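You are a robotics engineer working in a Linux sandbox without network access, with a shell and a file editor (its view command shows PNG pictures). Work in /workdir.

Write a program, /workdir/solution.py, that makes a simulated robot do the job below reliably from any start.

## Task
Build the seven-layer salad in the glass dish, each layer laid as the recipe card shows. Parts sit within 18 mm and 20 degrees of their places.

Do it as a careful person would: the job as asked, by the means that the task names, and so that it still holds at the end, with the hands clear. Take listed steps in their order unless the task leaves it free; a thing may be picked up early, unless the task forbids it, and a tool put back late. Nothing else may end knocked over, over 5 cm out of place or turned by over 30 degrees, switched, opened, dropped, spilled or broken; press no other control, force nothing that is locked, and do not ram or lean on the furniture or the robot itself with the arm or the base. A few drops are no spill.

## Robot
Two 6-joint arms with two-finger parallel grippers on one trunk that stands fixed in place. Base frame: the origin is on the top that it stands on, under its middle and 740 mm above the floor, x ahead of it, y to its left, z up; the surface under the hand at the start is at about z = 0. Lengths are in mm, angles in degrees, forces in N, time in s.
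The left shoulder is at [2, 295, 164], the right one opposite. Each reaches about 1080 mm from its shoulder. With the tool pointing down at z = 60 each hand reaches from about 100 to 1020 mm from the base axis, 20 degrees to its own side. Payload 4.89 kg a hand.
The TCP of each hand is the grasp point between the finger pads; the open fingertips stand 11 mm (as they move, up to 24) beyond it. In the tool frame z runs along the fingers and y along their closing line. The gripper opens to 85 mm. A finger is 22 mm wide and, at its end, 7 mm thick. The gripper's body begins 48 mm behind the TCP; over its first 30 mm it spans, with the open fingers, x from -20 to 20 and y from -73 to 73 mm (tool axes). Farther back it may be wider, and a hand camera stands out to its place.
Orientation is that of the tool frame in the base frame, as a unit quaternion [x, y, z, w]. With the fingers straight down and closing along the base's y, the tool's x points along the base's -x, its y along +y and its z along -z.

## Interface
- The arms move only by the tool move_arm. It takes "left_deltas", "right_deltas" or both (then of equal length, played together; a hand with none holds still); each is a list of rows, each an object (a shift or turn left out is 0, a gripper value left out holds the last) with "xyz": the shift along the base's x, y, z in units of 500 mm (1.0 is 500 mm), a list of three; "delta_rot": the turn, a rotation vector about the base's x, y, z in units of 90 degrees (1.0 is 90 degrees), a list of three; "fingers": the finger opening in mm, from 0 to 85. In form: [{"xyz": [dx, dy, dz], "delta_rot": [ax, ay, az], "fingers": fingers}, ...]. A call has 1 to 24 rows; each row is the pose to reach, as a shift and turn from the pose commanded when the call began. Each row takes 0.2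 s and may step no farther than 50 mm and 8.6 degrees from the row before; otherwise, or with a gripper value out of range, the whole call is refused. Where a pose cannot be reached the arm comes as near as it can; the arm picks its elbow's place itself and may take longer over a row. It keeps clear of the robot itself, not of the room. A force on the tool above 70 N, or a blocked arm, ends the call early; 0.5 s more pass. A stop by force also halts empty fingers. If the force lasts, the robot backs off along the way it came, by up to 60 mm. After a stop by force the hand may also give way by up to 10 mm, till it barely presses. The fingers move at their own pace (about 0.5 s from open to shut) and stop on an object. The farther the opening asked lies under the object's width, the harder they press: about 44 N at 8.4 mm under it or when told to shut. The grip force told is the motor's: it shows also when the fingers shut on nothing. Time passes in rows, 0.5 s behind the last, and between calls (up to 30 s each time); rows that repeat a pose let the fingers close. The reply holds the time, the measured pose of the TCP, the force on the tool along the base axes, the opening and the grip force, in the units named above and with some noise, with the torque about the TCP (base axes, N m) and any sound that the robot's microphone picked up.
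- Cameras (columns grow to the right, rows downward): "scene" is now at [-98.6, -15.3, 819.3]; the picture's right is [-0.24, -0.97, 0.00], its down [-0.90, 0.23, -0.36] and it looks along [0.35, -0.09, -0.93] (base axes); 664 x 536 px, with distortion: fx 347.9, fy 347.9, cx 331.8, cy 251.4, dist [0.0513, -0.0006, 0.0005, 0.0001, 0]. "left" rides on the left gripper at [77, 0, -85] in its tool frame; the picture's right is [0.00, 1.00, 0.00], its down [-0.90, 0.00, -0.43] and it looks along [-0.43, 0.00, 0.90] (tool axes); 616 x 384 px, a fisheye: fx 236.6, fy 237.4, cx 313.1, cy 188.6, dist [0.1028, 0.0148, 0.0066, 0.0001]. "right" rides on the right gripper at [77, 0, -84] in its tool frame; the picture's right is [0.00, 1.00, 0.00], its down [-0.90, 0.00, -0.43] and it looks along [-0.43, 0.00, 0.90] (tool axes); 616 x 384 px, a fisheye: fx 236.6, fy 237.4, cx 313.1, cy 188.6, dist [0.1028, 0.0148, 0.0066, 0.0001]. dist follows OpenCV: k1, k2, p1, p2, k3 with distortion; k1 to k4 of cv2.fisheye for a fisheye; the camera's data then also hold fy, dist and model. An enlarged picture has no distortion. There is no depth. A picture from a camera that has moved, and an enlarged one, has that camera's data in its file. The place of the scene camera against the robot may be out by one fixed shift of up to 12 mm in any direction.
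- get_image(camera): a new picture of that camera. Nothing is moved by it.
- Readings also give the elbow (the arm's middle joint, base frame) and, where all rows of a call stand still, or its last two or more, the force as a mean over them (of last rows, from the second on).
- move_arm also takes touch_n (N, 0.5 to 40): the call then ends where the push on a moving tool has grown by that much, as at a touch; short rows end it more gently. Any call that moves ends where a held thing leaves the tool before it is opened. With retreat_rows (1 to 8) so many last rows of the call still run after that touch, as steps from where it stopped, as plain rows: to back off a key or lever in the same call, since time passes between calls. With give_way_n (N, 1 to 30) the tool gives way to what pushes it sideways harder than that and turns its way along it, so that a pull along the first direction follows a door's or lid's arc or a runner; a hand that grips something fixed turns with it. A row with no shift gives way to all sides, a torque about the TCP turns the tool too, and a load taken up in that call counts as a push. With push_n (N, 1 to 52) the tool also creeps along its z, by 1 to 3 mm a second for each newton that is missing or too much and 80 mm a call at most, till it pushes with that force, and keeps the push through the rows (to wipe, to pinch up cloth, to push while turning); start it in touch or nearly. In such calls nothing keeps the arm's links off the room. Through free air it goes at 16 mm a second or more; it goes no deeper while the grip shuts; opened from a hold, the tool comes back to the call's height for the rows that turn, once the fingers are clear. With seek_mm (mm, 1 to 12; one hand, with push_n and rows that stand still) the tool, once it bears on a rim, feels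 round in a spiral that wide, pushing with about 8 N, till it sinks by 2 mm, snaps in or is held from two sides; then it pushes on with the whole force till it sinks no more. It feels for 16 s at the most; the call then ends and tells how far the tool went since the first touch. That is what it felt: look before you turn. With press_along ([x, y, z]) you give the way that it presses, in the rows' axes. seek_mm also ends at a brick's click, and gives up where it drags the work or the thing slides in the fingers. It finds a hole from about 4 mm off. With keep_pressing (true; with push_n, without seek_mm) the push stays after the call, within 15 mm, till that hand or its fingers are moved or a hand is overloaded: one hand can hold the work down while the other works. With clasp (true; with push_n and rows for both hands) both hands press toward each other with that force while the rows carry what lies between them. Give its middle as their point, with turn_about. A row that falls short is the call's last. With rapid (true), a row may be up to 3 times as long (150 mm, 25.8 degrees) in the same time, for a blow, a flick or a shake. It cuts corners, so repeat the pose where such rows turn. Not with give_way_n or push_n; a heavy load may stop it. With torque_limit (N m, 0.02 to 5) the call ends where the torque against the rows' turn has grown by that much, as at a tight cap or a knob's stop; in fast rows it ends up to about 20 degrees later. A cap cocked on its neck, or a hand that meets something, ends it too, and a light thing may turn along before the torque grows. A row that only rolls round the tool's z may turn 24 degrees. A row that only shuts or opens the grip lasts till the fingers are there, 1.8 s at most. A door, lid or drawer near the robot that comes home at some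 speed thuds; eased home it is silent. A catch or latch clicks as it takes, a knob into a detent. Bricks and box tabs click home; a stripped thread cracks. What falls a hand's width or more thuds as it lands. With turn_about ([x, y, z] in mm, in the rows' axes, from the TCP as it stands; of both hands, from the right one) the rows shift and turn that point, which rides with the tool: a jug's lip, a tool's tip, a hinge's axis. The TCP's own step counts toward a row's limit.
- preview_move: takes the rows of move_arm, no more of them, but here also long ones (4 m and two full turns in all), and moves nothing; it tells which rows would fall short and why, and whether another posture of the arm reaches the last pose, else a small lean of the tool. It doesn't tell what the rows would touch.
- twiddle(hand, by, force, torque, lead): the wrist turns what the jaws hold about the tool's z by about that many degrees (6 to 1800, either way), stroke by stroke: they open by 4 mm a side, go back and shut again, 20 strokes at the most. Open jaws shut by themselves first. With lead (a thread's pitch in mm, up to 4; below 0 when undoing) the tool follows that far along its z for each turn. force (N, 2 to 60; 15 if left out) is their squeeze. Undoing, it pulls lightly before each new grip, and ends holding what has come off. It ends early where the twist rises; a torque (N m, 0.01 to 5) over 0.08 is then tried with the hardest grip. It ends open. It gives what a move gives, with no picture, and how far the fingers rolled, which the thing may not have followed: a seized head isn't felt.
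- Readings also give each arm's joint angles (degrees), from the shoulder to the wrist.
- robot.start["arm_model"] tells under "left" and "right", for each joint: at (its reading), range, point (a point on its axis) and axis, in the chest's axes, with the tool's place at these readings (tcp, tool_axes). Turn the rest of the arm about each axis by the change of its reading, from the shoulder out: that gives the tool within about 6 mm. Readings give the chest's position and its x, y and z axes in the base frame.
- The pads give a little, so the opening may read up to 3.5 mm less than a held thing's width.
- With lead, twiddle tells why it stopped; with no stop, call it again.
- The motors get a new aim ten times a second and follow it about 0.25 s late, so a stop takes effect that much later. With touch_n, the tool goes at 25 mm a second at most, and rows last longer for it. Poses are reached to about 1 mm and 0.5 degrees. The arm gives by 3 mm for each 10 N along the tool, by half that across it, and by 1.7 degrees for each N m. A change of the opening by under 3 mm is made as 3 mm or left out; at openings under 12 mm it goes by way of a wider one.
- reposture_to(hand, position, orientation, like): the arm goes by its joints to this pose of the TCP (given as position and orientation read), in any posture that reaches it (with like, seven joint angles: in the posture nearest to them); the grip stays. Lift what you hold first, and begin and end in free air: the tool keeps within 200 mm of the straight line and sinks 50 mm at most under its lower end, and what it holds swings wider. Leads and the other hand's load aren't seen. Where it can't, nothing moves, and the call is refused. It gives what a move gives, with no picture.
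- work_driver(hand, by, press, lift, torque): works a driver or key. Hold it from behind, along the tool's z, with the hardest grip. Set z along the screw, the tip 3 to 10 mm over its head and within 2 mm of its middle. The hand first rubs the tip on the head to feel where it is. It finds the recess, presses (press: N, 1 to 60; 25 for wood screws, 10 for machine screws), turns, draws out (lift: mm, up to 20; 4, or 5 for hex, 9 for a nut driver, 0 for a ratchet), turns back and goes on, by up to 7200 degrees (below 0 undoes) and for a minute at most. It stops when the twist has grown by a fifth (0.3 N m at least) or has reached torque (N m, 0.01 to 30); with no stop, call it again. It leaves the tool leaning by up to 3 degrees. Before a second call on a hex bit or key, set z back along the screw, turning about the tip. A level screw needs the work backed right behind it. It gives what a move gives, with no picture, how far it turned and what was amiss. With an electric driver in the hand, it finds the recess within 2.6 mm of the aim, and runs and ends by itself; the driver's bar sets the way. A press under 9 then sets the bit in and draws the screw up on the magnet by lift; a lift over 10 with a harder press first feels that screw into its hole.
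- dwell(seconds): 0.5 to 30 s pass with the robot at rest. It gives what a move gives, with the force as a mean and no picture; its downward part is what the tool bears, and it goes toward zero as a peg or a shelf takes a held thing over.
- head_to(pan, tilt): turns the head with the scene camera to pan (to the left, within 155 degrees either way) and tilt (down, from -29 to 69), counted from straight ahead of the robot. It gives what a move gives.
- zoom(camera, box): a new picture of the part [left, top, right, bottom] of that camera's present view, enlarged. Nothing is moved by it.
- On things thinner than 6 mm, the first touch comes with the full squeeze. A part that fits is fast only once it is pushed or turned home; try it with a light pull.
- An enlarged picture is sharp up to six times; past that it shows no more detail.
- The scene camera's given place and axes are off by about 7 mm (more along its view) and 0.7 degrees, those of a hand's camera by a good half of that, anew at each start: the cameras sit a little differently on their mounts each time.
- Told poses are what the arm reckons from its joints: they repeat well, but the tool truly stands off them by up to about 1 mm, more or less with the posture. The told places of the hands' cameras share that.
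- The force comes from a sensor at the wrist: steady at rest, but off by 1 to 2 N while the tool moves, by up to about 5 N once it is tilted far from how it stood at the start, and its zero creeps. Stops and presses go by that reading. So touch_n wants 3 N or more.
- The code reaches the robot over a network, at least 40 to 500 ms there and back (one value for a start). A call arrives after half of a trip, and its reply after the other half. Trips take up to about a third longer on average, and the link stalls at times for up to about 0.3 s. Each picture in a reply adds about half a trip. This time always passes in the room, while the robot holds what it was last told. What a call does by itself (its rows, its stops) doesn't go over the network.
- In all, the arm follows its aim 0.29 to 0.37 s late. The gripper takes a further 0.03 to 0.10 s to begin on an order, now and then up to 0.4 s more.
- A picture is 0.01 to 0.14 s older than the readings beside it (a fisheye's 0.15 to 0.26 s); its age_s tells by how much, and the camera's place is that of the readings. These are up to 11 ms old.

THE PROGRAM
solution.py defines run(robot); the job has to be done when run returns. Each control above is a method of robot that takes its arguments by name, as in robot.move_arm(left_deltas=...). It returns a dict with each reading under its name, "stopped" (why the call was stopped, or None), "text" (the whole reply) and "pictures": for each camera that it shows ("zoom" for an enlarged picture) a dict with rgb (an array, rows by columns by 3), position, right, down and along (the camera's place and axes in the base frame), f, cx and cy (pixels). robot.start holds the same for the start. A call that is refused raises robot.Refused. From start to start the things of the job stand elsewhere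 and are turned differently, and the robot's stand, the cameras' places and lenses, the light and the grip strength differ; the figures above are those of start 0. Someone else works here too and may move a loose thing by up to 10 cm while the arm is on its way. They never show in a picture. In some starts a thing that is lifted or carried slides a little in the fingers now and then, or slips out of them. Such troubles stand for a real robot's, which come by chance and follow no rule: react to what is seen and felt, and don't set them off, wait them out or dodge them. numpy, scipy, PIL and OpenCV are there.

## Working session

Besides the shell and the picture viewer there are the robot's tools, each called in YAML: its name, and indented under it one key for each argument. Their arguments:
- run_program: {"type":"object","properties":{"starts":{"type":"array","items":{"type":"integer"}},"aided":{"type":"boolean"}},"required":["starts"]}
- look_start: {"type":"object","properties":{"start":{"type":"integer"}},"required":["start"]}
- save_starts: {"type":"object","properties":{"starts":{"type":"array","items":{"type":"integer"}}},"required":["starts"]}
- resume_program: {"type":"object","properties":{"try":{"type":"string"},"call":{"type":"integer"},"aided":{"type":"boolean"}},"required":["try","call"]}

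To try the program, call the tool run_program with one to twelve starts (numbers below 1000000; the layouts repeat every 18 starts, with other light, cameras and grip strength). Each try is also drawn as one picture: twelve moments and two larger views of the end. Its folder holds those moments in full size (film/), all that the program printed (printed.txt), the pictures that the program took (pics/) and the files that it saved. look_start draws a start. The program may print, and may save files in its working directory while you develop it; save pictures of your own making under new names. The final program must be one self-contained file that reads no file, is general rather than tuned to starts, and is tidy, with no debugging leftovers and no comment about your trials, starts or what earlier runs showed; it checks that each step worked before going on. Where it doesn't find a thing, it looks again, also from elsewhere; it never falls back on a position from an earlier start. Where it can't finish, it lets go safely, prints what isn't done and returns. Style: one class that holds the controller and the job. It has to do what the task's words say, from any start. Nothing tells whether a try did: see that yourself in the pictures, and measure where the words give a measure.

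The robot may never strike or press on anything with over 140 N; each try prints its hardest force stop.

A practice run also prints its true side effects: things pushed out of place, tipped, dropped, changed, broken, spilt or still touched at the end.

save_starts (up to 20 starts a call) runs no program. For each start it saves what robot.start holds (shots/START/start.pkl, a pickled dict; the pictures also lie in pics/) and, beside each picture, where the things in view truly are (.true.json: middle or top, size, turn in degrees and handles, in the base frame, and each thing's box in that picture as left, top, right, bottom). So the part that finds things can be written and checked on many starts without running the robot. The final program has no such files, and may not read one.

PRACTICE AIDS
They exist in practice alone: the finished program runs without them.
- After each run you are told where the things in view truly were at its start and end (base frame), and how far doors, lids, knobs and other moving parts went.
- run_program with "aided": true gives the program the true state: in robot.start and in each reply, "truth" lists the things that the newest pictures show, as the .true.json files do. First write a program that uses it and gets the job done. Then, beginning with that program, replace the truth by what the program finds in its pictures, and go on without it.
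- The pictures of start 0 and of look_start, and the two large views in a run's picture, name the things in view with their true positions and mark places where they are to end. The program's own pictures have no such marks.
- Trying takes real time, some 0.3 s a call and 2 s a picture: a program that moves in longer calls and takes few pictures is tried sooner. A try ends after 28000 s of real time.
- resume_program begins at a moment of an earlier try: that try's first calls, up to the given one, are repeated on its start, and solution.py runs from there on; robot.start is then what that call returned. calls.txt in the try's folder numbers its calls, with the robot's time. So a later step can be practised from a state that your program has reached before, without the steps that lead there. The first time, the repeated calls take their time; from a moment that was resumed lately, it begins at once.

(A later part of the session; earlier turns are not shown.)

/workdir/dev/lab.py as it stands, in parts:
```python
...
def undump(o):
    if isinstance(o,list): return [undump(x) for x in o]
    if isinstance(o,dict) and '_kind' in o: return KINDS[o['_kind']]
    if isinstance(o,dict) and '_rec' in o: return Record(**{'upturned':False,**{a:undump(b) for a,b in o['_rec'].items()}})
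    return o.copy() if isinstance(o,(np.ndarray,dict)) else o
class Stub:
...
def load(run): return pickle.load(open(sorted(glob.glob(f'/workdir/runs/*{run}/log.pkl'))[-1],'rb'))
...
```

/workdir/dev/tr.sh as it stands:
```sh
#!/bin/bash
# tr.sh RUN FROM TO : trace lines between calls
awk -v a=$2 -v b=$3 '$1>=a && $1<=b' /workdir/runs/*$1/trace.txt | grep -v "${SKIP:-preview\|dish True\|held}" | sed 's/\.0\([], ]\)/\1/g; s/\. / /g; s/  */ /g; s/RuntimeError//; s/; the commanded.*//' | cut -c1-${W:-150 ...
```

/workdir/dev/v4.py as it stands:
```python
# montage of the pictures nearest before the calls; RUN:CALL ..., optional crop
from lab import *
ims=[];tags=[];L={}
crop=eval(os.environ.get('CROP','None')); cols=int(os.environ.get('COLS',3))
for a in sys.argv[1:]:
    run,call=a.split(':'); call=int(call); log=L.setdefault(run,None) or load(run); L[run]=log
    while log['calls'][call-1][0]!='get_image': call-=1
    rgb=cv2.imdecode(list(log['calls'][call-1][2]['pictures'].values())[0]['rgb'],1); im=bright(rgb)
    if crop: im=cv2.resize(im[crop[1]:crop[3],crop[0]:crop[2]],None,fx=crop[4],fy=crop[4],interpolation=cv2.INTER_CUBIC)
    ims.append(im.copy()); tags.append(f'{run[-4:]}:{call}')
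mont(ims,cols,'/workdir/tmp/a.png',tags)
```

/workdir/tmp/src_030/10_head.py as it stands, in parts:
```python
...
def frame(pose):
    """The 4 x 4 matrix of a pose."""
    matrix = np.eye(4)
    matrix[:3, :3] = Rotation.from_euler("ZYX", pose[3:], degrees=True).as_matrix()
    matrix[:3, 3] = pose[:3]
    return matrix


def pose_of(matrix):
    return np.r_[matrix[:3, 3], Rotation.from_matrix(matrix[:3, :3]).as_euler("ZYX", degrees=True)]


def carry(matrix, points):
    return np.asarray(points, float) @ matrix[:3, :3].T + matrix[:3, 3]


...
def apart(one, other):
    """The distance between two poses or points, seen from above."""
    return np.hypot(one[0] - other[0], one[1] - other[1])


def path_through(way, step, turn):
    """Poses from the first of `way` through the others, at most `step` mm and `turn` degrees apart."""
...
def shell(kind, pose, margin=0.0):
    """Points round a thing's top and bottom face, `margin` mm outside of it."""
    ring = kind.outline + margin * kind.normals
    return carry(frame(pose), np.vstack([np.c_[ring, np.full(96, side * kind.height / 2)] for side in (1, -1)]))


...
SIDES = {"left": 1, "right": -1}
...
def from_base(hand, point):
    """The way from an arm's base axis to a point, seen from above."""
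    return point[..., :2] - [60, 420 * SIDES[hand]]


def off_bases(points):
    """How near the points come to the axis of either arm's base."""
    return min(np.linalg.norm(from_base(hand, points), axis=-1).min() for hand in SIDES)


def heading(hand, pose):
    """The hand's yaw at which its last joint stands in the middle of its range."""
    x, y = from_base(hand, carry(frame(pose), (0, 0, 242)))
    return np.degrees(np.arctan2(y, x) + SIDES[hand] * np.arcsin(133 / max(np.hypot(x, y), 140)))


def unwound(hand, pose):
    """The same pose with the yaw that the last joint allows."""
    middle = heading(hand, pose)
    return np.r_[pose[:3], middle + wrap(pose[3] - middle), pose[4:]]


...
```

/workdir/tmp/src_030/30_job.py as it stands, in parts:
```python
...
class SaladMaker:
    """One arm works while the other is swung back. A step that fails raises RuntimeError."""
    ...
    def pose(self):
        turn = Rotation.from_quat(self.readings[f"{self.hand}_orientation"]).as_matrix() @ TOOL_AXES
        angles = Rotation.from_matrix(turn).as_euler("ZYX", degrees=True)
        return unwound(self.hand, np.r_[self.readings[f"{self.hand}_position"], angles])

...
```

```bash
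cd /workdir/dev; grep "fingers" ../runs/031_start1069/trace.txt | cut -c1-90 | head -24; W=170 ./tr.sh 031_start1069 380 620
```

```text
  36    56   fingers 50.7-> 55.1 28.0 [-0.7, -0.4, 0.9] z 43.7
  49    73   fingers 62.2-> 62.6 0.0 [-0.5, -0.1, 0.4] z 58.2
  66    94   fingers 48.0-> 51.7 18.0 [-0.3, 0.2, 3.2] z 36.1
  79   110   fingers 59.5-> 59.5 0.0 [-0.2, -0.4, 0.1] z 58.7
  96   134   fingers 48.0-> 51.3 16.8 [0.1, 0.3, 3.2] z 37.2
 109   152   fingers 59.5-> 59.5 0.0 [-0.4, 0.0, 0.1] z 58.6
 126   172   fingers 50.3-> 53.0 16.4 [-0.1, 0.9, 2.6] z 34.8
 139   189   fingers 61.8-> 62.6 0.1 [0.2, -0.4, 0.6] z 60.8
 156   208   fingers 50.3-> 52.4 9.9 [0.1, -0.5, -0.2] z 34.2
 169   224   fingers 61.8-> 61.5 0.0 [0.1, -0.8, 0.3] z 60.8
 186   245   fingers 14.0-> 18.7 26.8 [0.0, -0.1, 0.2] z 39.5
 199   262   fingers 25.5-> 25.8 0.1 [-0.5, -0.3, 1.0] z 75.2
 232   307   fingers 14.0-> 19.0 25.5 [0.3, -0.1, 0.2] z 39.7
 245   324   fingers 25.5-> 25.5 0.0 [0.6, -0.1, 0.5] z 75.2
 262   344   fingers 8.9-> 15.0 43.9 [0.6, -0.2, 0.2] z 38.2
 276   363   fingers 20.4-> 20.4 0.0 [0.6, -0.5, 0.1] z 85.9
 296   393   fingers 8.9-> 15.0 43.6 [0.7, -0.4, 0.1] z 38.7
 309   409   fingers 20.4-> 20.4 0.0 [0.2, -0.6, 0.3] z 86.5
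 326   430   fingers 8.9-> 15.0 43.2 [0.2, -0.7, 0.1] z 38.4
 339   445   fingers 20.4-> 20.4 0.0 [-0.5, -0.4, 0.1] z 86.9
 360   476   fingers 50.3-> 48.3 4.6 [-0.4, -0.2, 3.1] z 35.2
 361   478   fingers 76.0-> 76.2 0.1 [0.5, -0.6, -0.2] z 34.1
 361   478   SETBACK RuntimeError('the fingers missed the cheddar')
 378   506   fingers 50.3-> 49.0 3.7 [-0.5, 0.1, 2.6] z 35.2
 391 522 fingers 61.0-> 61.5 0 [0.2, -0.5, -0.1] z 93.4
 396 527 laid [ 0.1 0.2 -0.2] ERR [-0.1 0.2 0 ] yaw -0.1 tilt 0/0
 400 538 == bacon right [175.9 288.8 10.9 44.7 -6.5 0 ]
 406 544 inspect True at [176.6 289.4 10.9 45 -6.5 -0 ] ERR [-0.4 2.4 -0.1] yaw -0 tilt 6/8
 443 544 plan4 [173.9 286.6 34.5 45 -31.5 -0 ] hold [ -8.9 0 -22.1 0 25 0 ] open 40 1.1s
 448 562 fingers 18.4-> 20.1 9.2 [0.3, 0.8, -0.6] z 34.1
 461 577 fingers 25.5-> 25.5 0 [0, -0.1, -0.3] z 106.6
 466 581 laid [ -2.5 -17 0 ] ERR [-2.1 2.3 0 ] yaw 0.2 tilt 0/0
 470 593 == bacon left [ 273 -458.9 13 6.5 -4.3 20.3]
 476 602 inspect True at [ 273.4 -459.3 11.9 6.3 -3.2 26.4] ERR [ 1.4 0.7 -0.1] yaw -0.7 tilt 27/26
 476 602 plan4 none 0.3s
 476 602 SHOVE False bacon [ 273.4 -459.3 11.9 6.3] by [0 0 0 0.] ERR [ 1.4 0.7 -0.1] yaw -0.7 tilt 27/26
 476 602 plan1.5 none 0.3s
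 476 602 plan0 none 0.3s
 476 602 SETBACK ('the left hand has no free grip on the bacon')
 480 615 == bacon right [ 273.4 -459.3 11.9 6.3 -3.2 26.4]
 486 621 inspect True at [ 273.5 -459 11.5 6.6 -2.9 26 ] ERR [ 1.5 1 -0.5] yaw -0.4 tilt 26/26
 487 621 plan4 [ 273.7 -469.9 33.9 6.6 -2.9 26 ] hold [ 0 -0 -24.9 0 0 -0 ] open 40 0.1s
 492 630 fingers 18.4-> 20.1 7 [1.3, 0.3, 0.4] z 33.8
 500 636 PUT DOWN [ 360 -310 43.9 -0 0 0 ]
 505 645 fingers 25.5-> 25.8 0.1 [1.1, -0.3, 0.4] z 44.4
 507 648 == bacon right [ 360.3 -310 16 0.3 0 0 ]
 513 652 inspect True at [ 358 -309.2 16 0.6 0 -0 ] ERR [0 0.8 0 ] yaw 0.6 tilt 0/0
 514 652 plan4 [ 358 -309.2 37.9 0.6 0 0 ] hold [ -0 0 -21.9 -0 0 0 ] open 40 0.1s
 519 661 fingers 18.4-> 19 0.7 [0.9, -0.2, -0.2] z 37.9
 521 663 fingers 40.5-> 40.1 0.1 [0.9, -0.4, 0.2] z 37.9
 521 663 SETBACK ('the fingers missed the bacon')
 526 676 == bacon left [ 358 -309.2 16 0.6 0 -0 ]
 532 682 inspect True at [ 358.6 -308.8 16 0.5 0 -0 ] ERR [0.6 0.2 0 ] yaw 0.5 tilt 0/0
 533 682 plan4 [ 358.6 -308.8 37.9 0.5 0 0 ] hold [ -0 0 -21.9 0 0 0 ] open 40 0.1s
 538 691 fingers 18.4-> 18.4 0.1 [0, -0.2, -0.5] z 38.3
 540 694 fingers 40.5-> 40.5 0.1 [-0.1, -0.2, -0.5] z 38.3
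 540 694 SETBACK ('the fingers missed the bacon')
 545 708 == bacon right [ 358.6 -308.8 16 0.5 0 -0 ]
 551 713 inspect True at [ 358.6 -307.8 16 0.1 0 -0 ] ERR [0.6 1.2 0 ] yaw 0.1 tilt 0/0
 552 713 plan4 [ 358.6 -307.8 37.9 0.1 0 0 ] hold [ 0 0 -21.9 0 0 0 ] open 40 0.1s
 557 721 fingers 18.4-> 18.4 0 [1, -0.9, 0] z 37.6
 559 724 fingers 40.5-> 40.5 0 [1.1, -0.8, 0] z 37.6
 559 724 SETBACK ('the fingers missed the bacon')
 564 736 == bacon left [ 358.6 -307.8 16 0.1 0 -0 ]
 570 742 inspect True at [ 359 -307.5 16 -0.2 0 -0 ] ERR [1 0.5 0 ] yaw -0.2 tilt 0/0
 571 742 plan4 [ 359 -307.5 37.9 -0.2 0 0 ] hold [ -0 0 -21.9 0 0 0 ] open 40 0.1s
 576 751 fingers 18.4-> 18.4 0.5 [0.1, -0.5, 0.4] z 38.4
 578 754 fingers 40.5-> 40.5 0.1 [0.1, -0.4, 0] z 38.3
 578 754 SETBACK ('the fingers missed the bacon')
 583 767 == bacon right [ 359 -307.5 16 -0.2 0 -0 ]
 589 772 inspect True at [ 358.5 -306.2 16 -0.2 0 -0 ] ERR [0.5 0.8 0 ] yaw -0.2 tilt 0/0
 590 772 plan4 [ 358.5 -306.2 37.9 -0.2 0 0 ] hold [ -0 0 -21.9 0 0 0 ] open 40 0.1s
 595 781 fingers 18.4-> 18.7 0.1 [1.1, -0.6, 0.1] z 37.4
 597 784 fingers 40.5-> 40.8 0.2 [1, -0.7, 0] z 37.4
 597 784 SETBACK ('the fingers missed the bacon')
 602 796 == bacon left [ 358.5 -306.2 16 -0.2 0 -0 ]
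 608 803 inspect True at [ 359.1 -306.8 16 -0.4 0 -0 ] ERR [1.1 0.2 0 ] yaw -0.4 tilt 0/0
 609 803 plan4 [ 359.1 -306.8 37.9 -0.4 0 0 ] hold [ 0 -0 -21.9 -0 0 0 ] open 40 0.1s
 614 811 fingers 18.4-> 18.4 0.5 [-0.4, -0.3, -0.4] z 38.5
 616 814 fingers 40.5-> 40.1 0 [-0.1, -0.3, -0.7] z 38.4
 616 814 SETBACK ('the fingers missed the bacon')
```

```bash
cd /workdir/dev; cat > e_calls.py <<'E'
from lab import *
log=load(sys.argv[1]); a,b=map(int,sys.argv[2:4]); name=sys.argv[4]
for i,(n,k,c) in enumerate(log['calls'],1):
    if a<=i<=b and n in('move_arm','dwell'):
        h=([x[:-7] for x in k if x.endswith('_deltas')] or [h])[0]
        T=[(t['centre'],t['tilt'],t.get('size')) for t in c.get('truth') or [] if name in t['name']]
        rows=k.get(h+'_deltas',[{}])
        print(i,n[:4],h,len(rows),rows[0].get('fingers',''),np.array(c[h+'_position']),'w',c[h+'_width'],'f',c[h+'_finger_force'],c[h+'_contact_force'],(c['stopped'] or '')[:60],sorted(T,key=lambda t:apart(t[0],c[h+'_position']))[:1])
E
python3 e_calls.py 031_start1069 488 522 bacon; python3 e_calls.py 031_start1069 446 462 bacon;  python3 e_calls.py 031_start1069 356 392 cheddar
```

```text
488 move right 5 40.5 [ 273.6 -490.    74.7] w 40.8 f 0.0 [1.0, 1.0, -0.2]  [([272.0, -460.0, 12.0], 26, [124.0, 21.0, 8.0])]
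490 move right 8  [ 274.5 -474.7   44.7] w 40.8 f 0.1 [0.8, 0.5, 0.0]  [([272.0, -460.0, 12.0], 26, [124.0, 21.0, 8.0])]
491 move right 6  [ 273.8 -470.    33.7] w 40.8 f 0.0 [1.2, 0.4, 0.0]  [([272.0, -460.0, 12.0], 26, [124.0, 21.0, 8.0])]
492 move right 2 18.423843316249805 [ 273.8 -470.2   33.8] w 20.1 f 7.0 [1.3, 0.3, 0.4]  [([272.0, -459.0, 12.0], 27, [124.0, 21.0, 8.0])]
493 move right 3  [ 273.6 -470.    48. ] w 20.1 f 7.1 [0.9, 0.7, -0.8]  [([272.0, -459.0, 26.0], 27, [124.0, 21.0, 8.0])]
494 move right 4  [ 273.6 -470.2  135.1] w 20.1 f 7.6 [1.0, 0.8, -0.3]  [([272.0, -459.0, 113.0], 27, [124.0, 21.0, 8.0])]
499 move right 11  [ 283.2 -249.5  160.9] w 18.7 f 9.2 [1.0, 0.1, -0.3] stopped in row 6 (right hand): the held thing left the tool; [([281.0, -244.0, 136.0], 21, [124.0, 21.0, 8.0])]
502 move right 4  [ 360.1 -309.9  193.6] w 18.7 f 8.8 [0.8, 0.1, -0.2]  [([357.0, -310.0, 169.0], 11, [124.0, 21.0, 8.0])]
503 move right 6  [ 359.7 -309.9   94.3] w 18.7 f 9.2 [1.0, -0.4, 0.1]  [([357.0, -310.0, 69.0], 12, [124.0, 21.0, 8.0])]
504 move right 14  [ 360.1 -309.9   44.5] w 18.4 f 9.1 [1.0, -0.3, 1.7]  [([358.0, -310.0, 19.0], 3, [124.0, 21.0, 8.0])]
505 move right 2 25.5 [ 360.3 -309.9   44.4] w 25.8 f 0.1 [1.1, -0.3, 0.4]  [([358.0, -310.0, 16.0], 0, [124.0, 21.0, 8.0])]
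506 move right 3  [ 360.  -309.9   55.7] w 25.8 f 0.0 [1.0, -0.5, -0.3]  [([358.0, -310.0, 16.0], 0, [124.0, 21.0, 8.0])]
507 move right 5  [ 359.5 -309.9  150.3] w 25.8 f 0.1 [0.9, -0.1, -0.3]  [([358.0, -310.0, 16.0], 0, [124.0, 21.0, 8.0])]
509 move right 3  [ 386.4 -360.   135.1] w 25.8 f 0.0 [0.8, -0.1, -0.2]  [([358.0, -310.0, 16.0], 0, [124.0, 21.0, 8.0])]
512 move right 4  [ 381.7 -259.   135. ] w 25.8 f 0.0 [0.8, -0.7, -0.1]  [([358.0, -310.0, 16.0], 0, [124.0, 21.0, 8.0])]
515 move right 3 40.5 [ 358.5 -309.    82.2] w 40.8 f 0.0 [1.1, -0.3, -0.2]  [([358.0, -310.0, 16.0], 0, [124.0, 21.0, 8.0])]
517 move right 8  [ 358.1 -309.7   50.3] w 40.8 f 0.1 [0.8, -0.1, 0.4]  [([358.0, -310.0, 16.0], 0, [124.0, 21.0, 8.0])]
518 move right 6  [ 357.9 -308.7   37.9] w 40.8 f 0.0 [0.9, -0.4, 0.1]  [([358.0, -310.0, 16.0], 0, [124.0, 21.0, 8.0])]
519 move right 2 18.423843316249805 [ 357.9 -308.7   37.9] w 19.0 f 0.7 [0.9, -0.2, -0.2]  [([358.0, -309.0, 16.0], 0, [124.0, 21.0, 8.0])]
520 dwel right 1  [ 357.9 -308.8   37.9] w 19.0 f 0.1 [0.9, -0.3, 0.2]  [([358.0, -309.0, 16.0], 0, [124.0, 21.0, 8.0])]
521 move right 2 40.5 [ 357.9 -308.8   37.9] w 40.1 f 0.1 [0.9, -0.4, 0.2]  [([358.0, -309.0, 16.0], 0, [124.0, 21.0, 8.0])]
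522 move right 7  [ 357.2 -308.6  150.3] w 40.1 f 0.1 [0.6, -0.5, -0.4]  [([358.0, -309.0, 16.0], 0, [124.0, 21.0, 8.0])]
446 move right 8  [169.6 282.   44.5] w 40.8 f 0.0 [0.0, 0.5, -0.5]  [([177.0, 287.0, 11.0], 8, [124.0, 21.0, 8.0])]
447 move right 6  [174.1 286.5  34.2] w 40.8 f 0.1 [0.3, 0.8, -0.5]  [([177.0, 287.0, 11.0], 8, [124.0, 21.0, 8.0])]
448 move right 2 18.423843316249805 [174.1 286.5  34.1] w 20.1 f 9.2 [0.3, 0.8, -0.6]  [([177.0, 288.0, 11.0], 6, [124.0, 21.0, 8.0])]
449 move right 3  [173.9 286.6  49.8] w 20.1 f 8.9 [0.3, 0.9, -1.0]  [([177.0, 288.0, 27.0], 6, [124.0, 21.0, 8.0])]
450 move right 4  [174.4 286.5 134.4] w 20.1 f 8.8 [0.5, 0.8, -1.1]  [([177.0, 288.0, 112.0], 6, [124.0, 21.0, 8.0])]
454 move right 9  [247.8 -23.8 191.1] w 20.1 f 8.9 [0.3, 0.2, -0.2]  [([248.0, -25.0, 167.0], 1, [124.0, 21.0, 8.0])]
457 move right 2  [252.1 -42.  166.8] w 20.1 f 9.2 [-0.2, 0.1, -0.2]  [([253.0, -43.0, 142.0], 1, [124.0, 21.0, 8.0])]
458 move right 11  [253.3 -41.9 116.6] w 20.1 f 8.8 [0.3, -0.4, 0.0]  [([254.0, -43.0, 92.0], 1, [124.0, 21.0, 8.0])]
460 move right 6  [253.3 -41.7 106.6] w 20.1 f 9.6 [0.1, -0.2, -0.4]  [([254.0, -43.0, 82.0], 1, [124.0, 21.0, 8.0])]
461 move right 2 25.5 [253.3 -41.7 106.6] w 25.5 f 0.0 [0.0, -0.1, -0.3]  [([254.0, -43.0, 82.0], 0, [124.0, 21.0, 8.0])]
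462 move right 3  [253.2 -41.5 119. ] w 25.5 f 0.1 [0.1, -0.4, -0.7]  [([254.0, -43.0, 82.0], 0, [124.0, 21.0, 8.0])]
356 move right 3 76.00000000000001 [ 398.7 -354.6   79.1] w 76.2 f 0.1 [0.5, -0.1, -0.4]  [([399.0, -355.0, 16.0], 0, [120.0, 56.0, 8.0])]
358 move right 8  [ 399.2 -355.    45.9] w 76.2 f 0.0 [0.5, -0.3, 0.0]  [([399.0, -355.0, 16.0], 0, [120.0, 56.0, 8.0])]
359 move right 6  [ 399.  -354.1   33.9] w 76.2 f 0.1 [0.8, -0.3, -0.1]  [([399.0, -355.0, 16.0], 0, [120.0, 56.0, 8.0])]
360 move right 2 50.30000000000001 [ 398.8 -353.8   35.2] w 48.3 f 4.6 [-0.4, -0.2, 3.1]  [([398.0, -355.0, 16.0], 0, [120.0, 56.0, 8.0])]
361 move right 2 76.00000000000001 [ 398.7 -353.9   34.1] w 76.2 f 0.1 [0.5, -0.6, -0.2]  [([398.0, -355.0, 16.0], 0, [120.0, 56.0, 8.0])]
362 move right 8  [ 398.7 -353.6  150.1] w 76.2 f 0.0 [0.9, -0.2, -0.4]  [([398.0, -355.0, 16.0], 0, [120.0, 56.0, 8.0])]
364 move right 21  [-377.9 -250.8  299.7] w 76.2 f 0.1 [0.7, -0.4, -0.4]  [([398.0, -355.0, 16.0], 0, [120.0, 56.0, 8.0])]
365 move right 2  [-420.1 -259.8  300.4] w 76.2 f 0.1 [0.9, -0.3, -0.1]  [([398.0, -355.0, 16.0], 0, [120.0, 56.0, 8.0])]
366 move left 16 85.0 [200.3 169.4 300.2] w 85.3 f 0.0 [-0.2, -0.3, -0.1]  [([398.0, -355.0, 16.0], 0, [120.0, 56.0, 8.0])]
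368 move left 15  [ 348.6 -377.9  134.5] w 85.3 f 0.2 [0.0, -0.1, -0.1]  [([398.0, -355.0, 16.0], 0, [120.0, 56.0, 8.0])]
371 move left 4  [ 448.3 -356.4  135.3] w 85.3 f 0.1 [-0.6, 0.0, -0.4]  [([398.0, -355.0, 16.0], 0, [120.0, 56.0, 8.0])]
374 move left 3 76.0 [ 398.7 -355.3   78.7] w 76.5 f 0.1 [0.4, -0.9, -0.5]  [([398.0, -355.0, 16.0], 0, [120.0, 56.0, 8.0])]
376 move left 8  [ 398.5 -355.2   46.6] w 76.5 f 0.0 [0.0, -0.5, 0.5]  [([398.0, -355.0, 16.0], 0, [120.0, 56.0, 8.0])]
377 move left 7  [ 398.7 -355.2   34.3] w 76.5 f 0.1 [0.4, -0.5, 0.2]  [([398.0, -355.0, 16.0], 0, [120.0, 56.0, 8.0])]
378 move left 2 50.3 [ 398.7 -355.3   35.2] w 49.0 f 3.7 [-0.5, 0.1, 2.6]  [([399.0, -355.0, 16.0], 0, [120.0, 56.0, 8.0])]
379 move left 3  [ 398.7 -355.    48.3] w 49.0 f 2.9 [-0.2, 0.0, -1.5]  [([399.0, -355.0, 29.0], 0, [120.0, 56.0, 8.0])]
380 move left 4  [ 398.  -355.8  135.6] w 49.0 f 2.9 [0.4, -0.2, -1.4]  [([398.0, -356.0, 116.0], 0, [120.0, 56.0, 8.0])]
384 move left 11  [308.4  46.7 199.2] w 49.0 f 2.3 [0.0, -0.7, -0.9]  [([308.0, 47.0, 180.0], 0, [120.0, 56.0, 8.0])]
387 move left 4  [259.6 -26.4 153.3] w 49.0 f 3.0 [0.5, 0.1, -0.6]  [([259.0, -26.0, 134.0], 0, [120.0, 56.0, 8.0])]
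388 move left 12  [258.2 -25.4 103.5] w 49.0 f 3.5 [0.7, -0.6, -0.9]  [([258.0, -25.0, 84.0], 0, [120.0, 56.0, 8.0])]
390 move left 7  [259.4 -26.2  93.4] w 49.0 f 2.9 [0.4, -0.7, 0.4]  [([259.0, -26.0, 74.0], 0, [120.0, 56.0, 8.0])]
391 move left 2 61.0 [259.4 -26.1  93.4] w 61.5 f 0.0 [0.2, -0.5, -0.1]  [([259.0, -26.0, 74.0], 0, [120.0, 56.0, 8.0])]
392 move left 3  [259.7 -26.3 105.1] w 61.5 f 0.1 [0.2, -0.2, -1.1]  [([259.0, -26.0, 74.0], 0, [120.0, 56.0, 8.0])]
```

```bash
cd /workdir/dev; cat > e_bac.py <<'E'
from lab import *
name=sys.argv[1]; lo,hi=map(float,sys.argv[2:4])
for f in sorted(glob.glob('/workdir/runs/*/log.pkl')):
    try: log=pickle.load(open(f,'rb'))
    except Exception: continue
    if not isinstance(log,dict): continue
    out=[]; cur=None
    for i,(n,k,c) in enumerate(log['calls'],1):
        if n!='move_arm': continue
        h=[x[:-7] for x in k if x.endswith('_deltas')][0]; fi=k[h+'_deltas'][0].get('fingers')
        if fi is not None:
            cur=None
            T=[t for t in c.get('truth') or [] if name in t['name'] and np.linalg.norm(np.subtract(t['centre'],c[h+'_position']))<45]
            if T and lo<fi<hi and len(k[h+'_deltas'])==2: cur=[fi,[],[]]; out.append(cur)
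        if cur: cur[1].append(c[h+'_width']); cur[2].append(c[h+'_finger_force'])
    if out: print(f.split('/')[-2].replace('start',''),' | '.join(f'{a:.1f}: w{w[0]}>{w[-1]} f{F[0]:.0f}/{max(F):.0f}' for a,w,F in out[:4]))
E
python3 e_bac.py bacon 8 20
```

```text
013_1011 11.5: w19.5>19.5 f17/18 | 11.5: w17.9>17.9 f20/21
013_1013 11.5: w19.6>19.6 f22/22 | 11.5: w18.9>18.9 f22/22
013_1014 11.5: w19.6>19.6 f22/23 | 11.5: w18.8>18.8 f17/18
015_1016 11.5: w15.7>15.7 f23/23 | 11.5: w14.7>14.7 f19/19 | 11.5: w9.9>9.9 f1/1 | 11.5: w12.0>12.0 f0/0
015_1017 11.5: w18.7>18.7 f16/17 | 11.5: w19.2>19.2 f20/21
015_1018 11.5: w19.5>19.5 f18/18 | 11.5: w19.2>19.2 f22/23
015_1019 11.5: w15.5>15.5 f24/24 | 11.5: w15.9>15.9 f23/23 | 11.5: w15.9>15.9 f24/25 | 11.5: w16.3>16.3 f24/25
015_1020 11.5: w16.7>16.7 f32/33 | 11.5: w17.3>17.3 f24/25 | 11.5: w15.3>15.3 f19/19 | 11.5: w15.6>15.6 f20/20
015_1022 11.5: w19.5>19.5 f18/18 | 11.5: w19.5>19.5 f18/18
018_1024 16.5: w19.6>19.6 f14/14 | 16.5: w19.6>20.0 f12/13
018_1026 16.5: w19.6>19.6 f14/14 | 16.5: w20.0>20.0 f12/13
018_1027 16.5: w20.0>19.6 f14/14 | 16.5: w20.0>20.0 f11/12
018_1028 16.5: w20.0>20.0 f11/11 | 16.5: w20.0>20.0 f11/12
018_1030 16.5: w20.1>20.1 f11/11 | 16.5: w20.1>20.1 f11/12
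018_1033 16.5: w20.1>20.1 f9/9 | 16.5: w20.1>20.1 f9/9
018_1039 16.5: w20.1>20.1 f12/12 | 16.5: w20.1>20.1 f12/12
020_1029 16.5: w20.0>20.0 f7/8 | 16.5: w20.0>20.0 f8/9
020_1031 16.5: w19.9>19.9 f8/8 | 16.5: w19.9>19.9 f7/7
020_1032 16.5: w20.0>20.0 f14/14 | 16.5: w19.7>19.7 f12/13
020_1036 16.5: w20.0>20.0 f7/7 | 16.5: w20.0>20.0 f8/8
020_1037 16.5: w20.0>20.0 f12/12 | 16.5: w20.0>20.0 f12/12
020_1038 16.5: w19.7>19.7 f14/15 | 16.5: w20.0>20.0 f12/12
020_1040 16.5: w19.8>19.8 f12/13 | 16.5: w19.8>19.8 f12/13
020_1041 16.5: w19.6>19.6 f18/18 | 16.5: w19.2>19.2 f17/17
020_1043 16.5: w20.0>20.0 f9/10
021_1043 16.5: w16.4>16.4 f0/0 | 16.5: w16.9>16.9 f0/0 | 16.5: w16.9>16.9 f0/0 | 16.5: w16.9>16.9 f0/0
023_1043 16.5: w20.0>20.0 f10/10
024_1044 16.5: w20.0>20.0 f8/9 | 16.5: w20.0>20.0 f9/9
024_1045 16.5: w20.0>20.0 f10/10 | 16.5: w20.0>20.0 f9/9
024_1046 16.5: w19.6>19.6 f13/14 | 16.5: w20.0>20.0 f12/12
024_1047 16.5: w19.6>19.6 f13/13
024_1048 16.5: w20.0>20.0 f10/10 | 16.5: w20.0>20.0 f9/9
024_1049 16.5: w19.5>19.5 f14/15 | 16.5: w19.5>19.5 f12/13
024_1050 16.5: w20.2>20.2 f14/14 | 16.5: w20.2>20.2 f11/12
024_1051 16.5: w19.6>19.6 f17/17 | 16.5: w19.6>17.7 f15/15
024_1052 16.5: w20.0>20.0 f9/9 | 16.5: w20.0>20.0 f7/8
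024_1053 16.5: w19.5>19.5 f14/14 | 16.5: w20.1>20.1 f12/12
024_1054 16.5: w19.5>19.5 f13/13 | 16.5: w20.0>20.0 f11/12
024_1061 16.5: w19.1>19.1 f14/14 | 16.5: w19.5>19.5 f16/16
026_1061 17.9: w19.9>19.9 f10/10
027_1061 17.9: w19.9>19.9 f7/10 | 17.9: w19.9>19.9 f10/11
028_1055 17.2: w20.0>20.0 f10/11 | 17.2: w20.0>20.0 f11/11
028_1056 17.1: w20.1>20.1 f10/11 | 17.1: w20.1>20.1 f10/11
028_1057 17.5: w20.0>20.0 f7/8 | 17.5: w20.4>20.0 f7/8
028_1058 16.5: w20.1>20.1 f11/11 | 16.5: w20.1>20.1 f11/12
028_1059 16.5: w20.0>20.0 f7/7 | 16.5: w20.0>20.0 f7/7
028_1060 17.6: w20.0>20.0 f9/9 | 17.6: w20.0>20.0 f9/10
028_1062 16.5: w19.9>19.9 f9/9 | 16.5: w19.9>19.9 f8/8
028_1063 17.0: w19.9>19.9 f10/11 | 17.0: w19.9>19.9 f9/10
028_1064 17.8: w20.0>20.0 f10/10 | 17.8: w20.0>20.0 f10/10
028_1065 18.1: w20.1>20.1 f10/10 | 18.1: w20.1>20.1 f8/8
028_1066 16.5: w20.0>20.0 f10/11 | 16.5: w20.0>20.0 f11/11
028_1067 17.2: w19.9>19.9 f10/11 | 17.2: w19.9>19.9 f10/10
029_1048 16.5: w20.0>20.0 f9/10 | 16.5: w20.0>20.0 f8/9
031_1069 18.4: w20.1>20.1 f9/10 | 18.4: w20.1>18.4 f7/9 | 18.4: w19.0>19.0 f1/1 | 18.4: w18.4>18.4 f0/0
```

```bash
cd /workdir/dev; grep -n "bacon" ../runs/024_start1051/trace.txt | cut -c1-190; python3 e_calls.py 024_start1051 455 520 bacon | cut -c1-200 | tail -22
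```

```text
131: 378   454 == bacon right [176.3 288.4  10.9  45.   -6.5   0. ]
142: 412   496 == bacon left [ 272.4 -457.7   13.     6.1   -3.1   22.3]
145: 418   504   SHOVE False bacon [ 273.7 -459.    12.     6.7] by [0. 0. 0. 0.]  ERR [ 1.7  1.  -0. ] yaw -0.3 tilt 27/26
148: 418   504   SETBACK RuntimeError('the left hand has no free grip on the bacon')
149: 422   517 == bacon right [ 273.7 -459.    12.     6.7   -3.2   27.3]
163: 453   550 == bacon right [260.7  -7.3  84.9 -10.2   1.2 -24.4]
455 move right 2  [276.  -61.  180.2] w 25.2 f 0.0 [0.0, -0.8, 0.7]  [([255.0, -44.0, 82.0], 0, [124.0, 21.0, 8.0])]
458 move right 4  [293.4  38.3 179.9] w 25.2 f 0.0 [-0.6, -0.9, 0.0]  [([260.0, -8.0, 82.0], 0, [124.0, 21.0, 8.0])]
461 move right 21  [-377.6 -250.4  300.1] w 25.2 f 0.0 [0.5, -0.5, 0.4]  [([255.0, -44.0, 82.0], 0, [124.0, 21.0, 8.0])]
462 move right 2  [-419.8 -259.8  299.6] w 25.2 f 0.0 [-0.3, -0.4, 1.1]  [([255.0, -44.0, 82.0], 0, [124.0, 21.0, 8.0])]
```

```bash
cd /workdir/dev; python3 e_calls.py 024_start1051 430 452 bacon | cut -c1-200; CROP="(158,100,458,340,2)" COLS=2 python3 v4.py 031_start1069:489 031_start1069:495 031_start1069:510 031_start1069:516
```

```text
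430 move right 5 32.5 [ 273.4 -490.5   74.5] w 32.5 f 0.0 [-0.1, 1.0, -0.1]  [([272.0, -460.0, 12.0], 26, [124.0, 21.0, 8.0])]
432 move right 8  [ 273.2 -475.4   44.6] w 32.5 f 0.0 [0.0, 0.2, -0.4]  [([272.0, -460.0, 12.0], 26, [124.0, 21.0, 8.0])]
433 move right 6  [ 273.3 -470.3   33.8] w 32.5 f 0.0 [-0.6, 0.6, 0.0]  [([272.0, -460.0, 12.0], 26, [124.0, 21.0, 8.0])]
434 move right 2 16.5 [ 272.6 -470.3   33.9] w 19.6 f 15.4 [-0.9, 0.0, -0.2]  [([272.0, -459.0, 12.0], 27, [124.0, 21.0, 8.0])]
435 move right 3  [ 272.6 -469.9   48.6] w 19.6 f 15.1 [0.3, 0.8, -1.2]  [([272.0, -459.0, 27.0], 27, [124.0, 21.0, 8.0])]
436 move right 4  [ 273.2 -470.4  134.4] w 19.6 f 15.1 [-0.5, 0.7, -0.7]  [([273.0, -459.0, 113.0], 27, [124.0, 21.0, 8.0])]
441 move right 11  [293.7 -33.1 185.2] w 17.7 f 4.0 [0.2, -0.3, 0.7]  [([292.0, -33.0, 160.0], 11, [124.0, 21.0, 8.0])]
444 move right 2  [261.6  -7.  168. ] w 17.7 f 4.7 [0.2, -0.7, 1.3]  [([260.0, -6.0, 143.0], 12, [124.0, 21.0, 8.0])]
445 move right 11  [261.7  -7.3 118. ] w 17.7 f 5.1 [-0.1, -0.4, 1.5]  [([260.0, -7.0, 93.0], 12, [124.0, 21.0, 8.0])]
447 move right 7  [261.4  -8.  108. ] w 17.7 f 4.7 [0.4, -1.0, 1.7]  [([260.0, -8.0, 83.0], 2, [124.0, 21.0, 8.0])]
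448 move right 2 25.5 [261.4  -7.9 107.9] w 25.2 f 0.1 [0.2, -0.8, 1.1]  [([260.0, -8.0, 82.0], 0, [124.0, 21.0, 8.0])]
449 move right 3  [261.7  -7.8 120. ] w 25.2 f 0.0 [-1.0, 0.5, -0.1]  [([260.0, -8.0, 82.0], 0, [124.0, 21.0, 8.0])]
450 move right 4  [261.1  -7.9 180.4] w 25.2 f 0.0 [-0.7, -0.9, 0.5]  [([260.0, -8.0, 82.0], 0, [124.0, 21.0, 8.0])]
452 move right 2  [294.7 -31.1 184.4] w 25.2 f 0.0 [-0.3, -0.3, 0.4]  [([260.0, -8.0, 82.0], 0, [124.0, 21.0, 8.0])]
```

View /workdir/tmp/a.png

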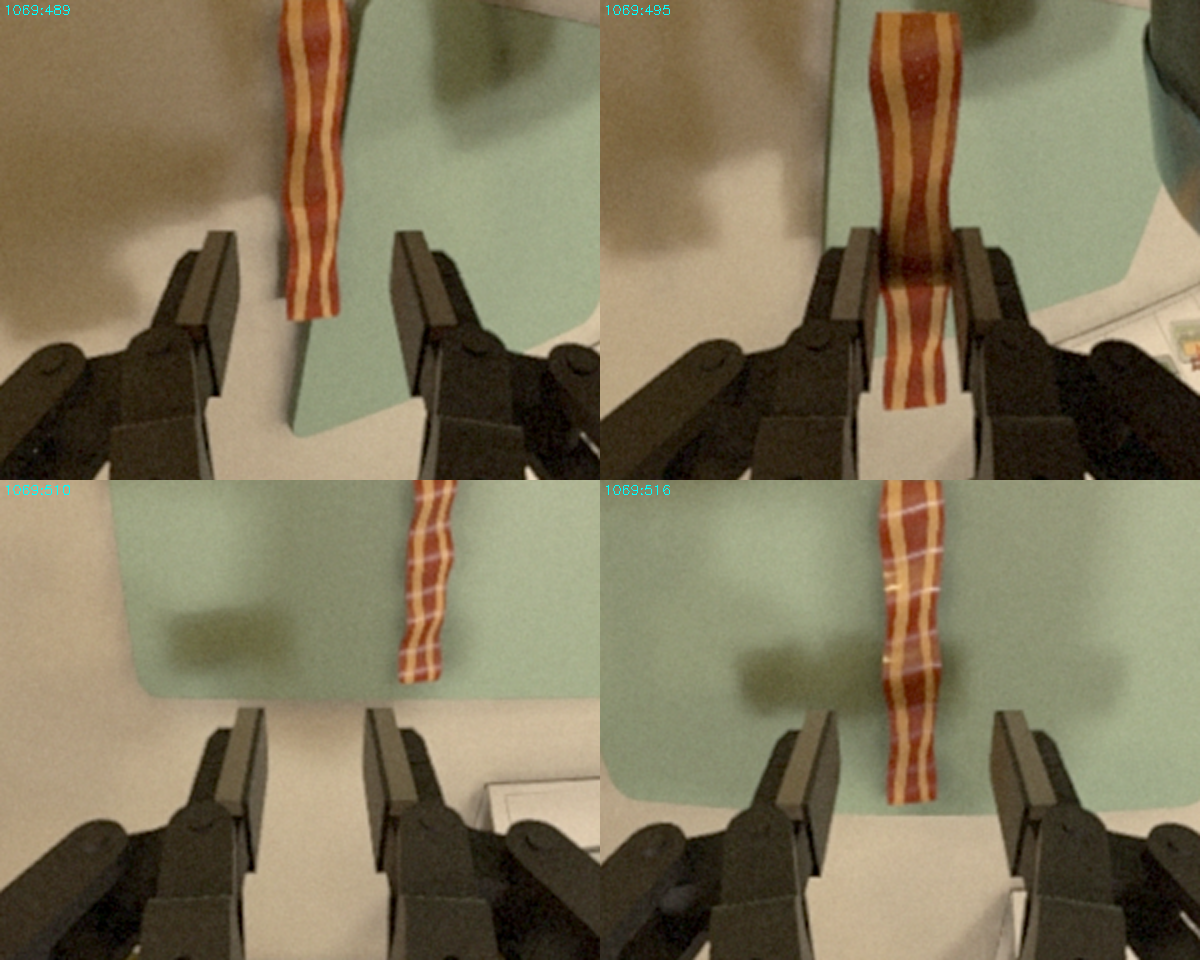

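```bash
cd /workdir/dev; cat > e_sh.py <<'E'
from lab import *
from multiprocessing import Pool
def off_sh(hand,pose,points):
    a=np.radians(heading(hand,pose)-90*SIDES[hand]); ax=np.array([np.cos(a),np.sin(a),0])
    sp=np.c_[from_base(hand,points),points[:,2]-164]; al=(sp@ax); rad=np.linalg.norm(sp-al[:,None]*ax,axis=1)-60
    return np.min(np.where(al<0,999,np.where(al<205,rad,np.hypot(rad.clip(0),al-205))))
def one(f):
    log=pickle.load(open(f,'rb')); out=[]; d=SaladMaker(Stub(log,0)); held=None
    S={s['call']:s for s in log['snaps'] if s['tag'] in('held','letgo')}
    for i,(n,k,c) in enumerate(log['calls'],1):
        if n=='move_arm':
            h=d.hand=[x[:-7] for x in k if x.endswith('_deltas')][0]
            if k[h+'_deltas'][0].get('fingers') is not None: held=None
            if held and h+'_position' in d.readings:
                now=d.pose(); best=999
                P=[now]
                for r in k[h+'_deltas']:
                    M=frame(now); M[:3,:3]=Rotation.from_rotvec(np.array(r['delta_rot'])*90,degrees=True).as_matrix()@M[:3,:3]; M[:3,3]+=np.array(r['xyz'])*500; P.append(unwound(h,pose_of(M)))
                pts=shell(held.kind,held.pose)
                v=[(off_sh(h,p,carry(frame(p),pts)),off_bases(carry(frame(p),pts))) for p in path_through(P,15,10)]
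                out.append((round(min(x[0] for x in v)),round(min(x[1] for x in v)),f[-22:-8],i,h,held.kind.name,d.readings[h+'_width'],c[h+'_width']))
            d.readings.update(c)
        if i in S and S[i]['tag']=='held': held=undump(S[i]['state']['held'])
    return out
if __name__=='__main__':
    R=sum(Pool(2).map(one,sorted(glob.glob('/workdir/runs/02[0-9]*/log.pkl')+glob.glob('/workdir/runs/03*/log.pkl'))),[])
    for r in sorted(R)[:16]: print(r)
    print(sorted(R,key=lambda r:r[1])[:5])
E
python3 e_sh.py; python3 e_bac.py cheddar 40 55 | tail -42
```

```text
(-17, 127, '/026_start1061', 350, 'left', 'bacon', 19.9, 19.9)
(-17, 127, '/026_start1061', 355, 'left', 'bacon', 19.9, 19.9)
(-17, 127, '/026_start1061', 360, 'left', 'bacon', 19.9, 19.9)
(-17, 127, '/026_start1061', 365, 'left', 'bacon', 19.9, 19.9)
(-17, 127, '/026_start1061', 370, 'left', 'bacon', 19.9, 19.9)
(-17, 127, '/026_start1061', 375, 'left', 'bacon', 19.9, 19.9)
(-17, 127, '/026_start1061', 380, 'left', 'bacon', 19.9, 19.9)
(-17, 127, '/026_start1061', 385, 'left', 'bacon', 19.9, 19.9)
(-17, 127, '/026_start1061', 390, 'left', 'bacon', 19.9, 19.9)
(-17, 127, '/026_start1061', 395, 'left', 'bacon', 19.9, 19.9)
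(-17, 127, '/026_start1061', 400, 'left', 'bacon', 19.9, 19.9)
(-17, 127, '/026_start1061', 405, 'left', 'bacon', 19.9, 19.9)
(-17, 127, '/026_start1061', 410, 'left', 'bacon', 19.9, 19.9)
(-17, 127, '/026_start1061', 415, 'left', 'bacon', 19.9, 19.9)
(-17, 127, '/026_start1061', 420, 'left', 'bacon', 19.9, 19.9)
(-17, 127, '/026_start1061', 425, 'left', 'bacon', 19.9, 19.9)
[(3, 111, '/027_start1061', 171, 'left', 'bacon', 19.9, 19.9), (558, 115, '/024_start1048', 390, 'left', 'pea pod', 15.2, 15.2), (273, 115, '/028_start1059', 264, 'right', 'celery', 19.2, 19.2), (558, 115, '/029_start1048', 310, 'left', 'pea pod', 15.2, 15.2), (558, 116, '/028_start1066', 358, 'left', 'pea pod', 15.2, 15.2)]
018_1024 50.3: w50.8>50.8 f2/2
018_1026 50.3: w51.1>50.7 f2/2
018_1027 50.3: w50.8>50.8 f2/2
018_1028 50.3: w50.8>50.8 f2/2
018_1030 50.3: w51.1>51.1 f2/2
018_1033 50.3: w51.3>51.3 f2/2
018_1039 50.3: w51.6>51.3 f2/2
020_1029 50.3: w51.6>51.6 f2/2
020_1031 50.3: w51.2>51.2 f2/2
020_1032 50.3: w48.9>48.3 f4/4
020_1036 50.3: w51.1>50.7 f2/2
020_1037 50.3: w50.8>50.4 f2/2 | 50.3: w50.4>50.4 f1/1 | 50.3: w50.8>50.4 f2/2 | 50.3: w50.8>50.8 f2/2
020_1038 50.3: w51.3>50.8 f2/2
020_1040 50.3: w50.9>49.9 f2/2 | 50.3: w51.2>50.9 f2/2
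020_1041 50.3: w49.6>49.6 f3/3
020_1043 50.3: w51.2>50.7 f2/2
024_1044 50.3: w51.2>50.7 f2/2
024_1045 50.3: w51.2>51.2 f2/2
024_1046 50.3: w50.8>50.0 f2/2 | 50.3: w51.2>51.2 f2/2
024_1047 50.3: w50.0>48.8 f3/3 | 50.3: w51.2>50.8 f2/3
024_1048 50.3: w50.8>50.4 f3/3
024_1049 50.3: w50.9>50.9 f2/2
024_1050 50.3: w51.1>50.4 f3/3 | 50.3: w49.7>51.5 f2/3 | 50.3: w51.1>50.8 f2/2
024_1051 50.3: w49.6>49.6 f3/3
024_1052 50.3: w51.2>50.8 f2/2
024_1053 50.3: w50.8>50.8 f3/3
024_1054 50.3: w51.2>50.9 f3/3
024_1061 50.3: w50.7>50.7 f3/3
028_1055 50.3: w49.6>49.2 f3/3
028_1056 50.3: w50.8>50.8 f2/2
028_1057 50.3: w50.8>50.8 f2/3
028_1058 50.3: w50.8>50.8 f2/3
028_1059 50.3: w51.2>50.9 f2/2
028_1060 50.3: w50.0>50.0 f3/3
028_1062 50.3: w51.1>50.4 f2/2
028_1063 50.3: w50.0>50.0 f2/2
028_1064 50.3: w51.2>50.9 f2/2
028_1065 50.3: w49.8>49.8 f3/3
028_1066 50.3: w51.2>51.2 f2/2
028_1067 50.3: w51.2>50.4 f2/2 | 50.3: w51.2>51.2 f2/2
029_1048 50.3: w51.2>50.8 f2/2
031_1069 50.3: w48.3>48.3 f5/5 | 50.3: w49.0>49.0 f4/4
```

```bash
cd /workdir/dev; sed -i 's/for r in sorted(R)\[:16\]: print(r)/for r in sorted(r for r in R if "026_" not in r[2])[:16]: print(r)/' e_sh.py; python3 e_sh.py | head -16; python3 - <<'E'
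from lab import *
log=load('031_start1069'); m=log['start']['arm_model']['right']; print(m)
E
```

```text
(-6, 125, '/024_start1061', 920, 'left', 'bacon', 19.5, 19.5)
(-3, 130, '/023_start1043', 413, 'left', 'bacon', 20.0, 20.0)
(3, 111, '/027_start1061', 171, 'left', 'bacon', 19.9, 19.9)
(10, 152, '/024_start1051', 441, 'right', 'bacon', 19.6, 17.7)
(10, 153, '/031_start1069', 499, 'right', 'bacon', 20.1, 18.7)
(53, 232, '/024_start1045', 402, 'right', 'bacon', 20.0, 20.0)
(59, 234, '/028_start1063', 432, 'right', 'bacon', 19.9, 19.9)
(98, 233, '/031_start1069', 502, 'right', 'bacon', 18.7, 18.7)
(108, 188, '/024_start1045', 211, 'left', 'celery', 19.2, 19.2)
(108, 189, '/028_start1063', 241, 'left', 'celery', 19.5, 19.5)
(109, 186, '/028_start1063', 45, 'left', 'lettuce', 49.6, 49.6)
(110, 170, '/020_start1034', 219, 'left', 'celery', 15.2, 15.2)
(113, 199, '/028_start1060', 268, 'right', 'pea pod', 14.8, 14.8)
(114, 216, '/028_start1055', 392, 'right', 'pea pod', 15.2, 15.2)
(116, 217, '/020_start1037', 425, 'right', 'pea pod', 15.2, 15.2)
(116, 259, '/028_start1064', 438, 'right', 'bacon', 20.0, 20.0)
{'at': [-13.55, -7.76, 0.0, 98.61, 91.02, 90.05, -13.65], 'range': [[-170.0, 170.0], [-95.0, 112.0], [0.0, 0.0], [2.0, 164.0], [-66.0, 273.0], [-170.0, 170.0], [-175.0, 175.0]], 'point': [[60.0, -420.0, 0.0], [92.3, -285.8, 0.0], [92.3, -285.8, 0.0], [5.8, -399.7, 421.1], [386.9, -491.6, 415.4], [416.6, -368.1, 415.4], [514.1, -391.7, 315.7]], 'axis': [[0.0, 0.0, 1.0], [0.2344, 0.9722, 0.0], [0.0, 0.0, 0.0], [0.2344, 0.9722, 0.0], [-0.2344, -0.9722, 0.0], [-0.9721, 0.2343, -0.003], [0.0027, -0.0015, -1.0]], 'slides': [False, False, False, False, False, False, False], 'tcp': [514.5, -391.9, 173.6], 'tool_axes': [[-1.0, -0.0017, -0.0027], [-0.0017, 1.0, -0.0015], [0.0027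, -0.0015, -1.0]]}
```

```bash
cd /workdir/dev; W=170 ./tr.sh 027_start1061 100 200 | tail -22; python3 e_calls.py 027_start1061 160 176 bacon | cut -c1-200; CROP="(0,0,616,384,1)" COLS=2 python3 v4.py 027_start1061:163 027_start1061:169 031_start1069:495 031_start1069:489
```

```text
 102 868 plan1.5 none 1.0s
 120 868 plan0 none 1.0s
 120 868 SETBACK ('the right hand has no free grip on the bacon')
 124 920 == bacon left [182.5 475 4 -86.7 0 -0 ]
 132 930 inspect True at [184 472.9 4 -85.7 0 -0 ] ERR [ 2 -1.1 0 ] yaw 0.3 tilt 0/0
 132 930 plan4 none 0.2s
 147 944 move: stopped in row 9 (left hand): the force on the tool changed by as much as was asked
 147 950 MOVED bacon rasher [182, 474, 4] 94 0 -> [175, 538, 4] 95 0 tcp [188.1 473.3 31.9] -> [181.4 552.7 32 ]
 149 952 SHOVE True bacon [184 472.9 4 -85.7] by [-6 79.8 0 0 ] ERR [ 3 15.7 0 ] yaw -0.7 tilt 0/0
 150 954 == bacon left [178 552.7 4 -85.7 0 0 ]
 156 960 inspect True at [176.5 535.8 4 -84.9 0 -0 ] ERR [ 1.5 -1.2 -0 ] yaw 0.1 tilt 0/0
 157 960 plan4 [176 542.1 27.5 95.1 38 0 ] hold [ 9.5 -0 -22.4 180 38 0 ] open 41 0.0s
 162 972 fingers 17.9-> 19.9 7.2 [0, -1, 1] z 27.9
 169 977 PUT DOWN [360 303.6 42.5 -90 38 0 ]
 175 993 fingers 25.5-> 25.4 0.1 [1.5, 0.6, 1.5] z 42.8
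 177 997 == bacon left [360.4 310.1 16 90.4 0 0 ]
 183 1002 inspect True at [360.9 307.5 16 90.9 0 -0 ] ERR [ 0.9 -0.5 0 ] yaw -0.1 tilt 0/0
 184 1002 plan4 [360.9 307.5 37.9 -89.1 0 0 ] hold [ 0 -0 -21.9 180 0 0 ] open 41 0.1s
 189 1012 fingers 17.9-> 19.9 10.5 [-0.2, -0.3, 0.2] z 37.1
160 move left 8  [175.1 549.6  37.3] w 41.0 f 0.0 [-0.7, -1.2, 0.3]  [([175.0, 537.0, 4.0], 0, [124.0, 21.0, 8.0])]
161 move left 6  [176.1 541.9  27.9] w 41.0 f 0.0 [-0.4, -1.1, 0.8]  [([175.0, 537.0, 4.0], 0, [124.0, 21.0, 8.0])]
162 move left 2 17.900000000000013 [176.1 541.9  27.9] w 19.9 f 7.2 [0.0, -1.0, 1.0]  [([177.0, 537.0, 4.0], 0, [124.0, 21.0, 8.0])]
163 move left 3  [176.2 541.9  42.2] w 19.9 f 6.7 [-0.6, -1.4, -0.2]  [([177.0, 537.0, 18.0], 0, [124.0, 21.0, 8.0])]
164 move left 5  [176.4 541.8 135. ] w 19.9 f 10.0 [-1.0, -0.9, -0.6]  [([177.0, 538.0, 112.0], 25, [124.0, 21.0, 8.0])]
171 move left 21  [343.5 324.8 188.1] w 19.9 f 10.1 [1.1, 0.7, 0.7]  [([342.0, 329.0, 165.0], 25, [124.0, 21.0, 8.0])]
172 move left 3  [359.6 302.9 192.2] w 19.9 f 10.0 [1.3, 1.0, 0.5]  [([360.0, 307.0, 169.0], 26, [124.0, 21.0, 8.0])]
173 move left 6  [360.4 304.   92.2] w 19.9 f 9.5 [1.7, 1.1, 1.1]  [([361.0, 308.0, 69.0], 26, [124.0, 21.0, 8.0])]
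174 move left 14  [360.4 303.8  42.8] w 19.9 f 10.2 [1.7, 0.9, 2.3]  [([360.0, 308.0, 20.0], 3, [124.0, 21.0, 8.0])]
175 move left 2 25.500000000000014 [360.4 303.8  42.8] w 25.4 f 0.1 [1.5, 0.6, 1.5]  [([360.0, 308.0, 16.0], 0, [124.0, 21.0, 8.0])]
176 move left 3  [360.2 303.7  54.5] w 25.4 f 0.0 [1.6, 1.0, 0.5]  [([360.0, 308.0, 16.0], 0, [124.0, 21.0, 8.0])]
```

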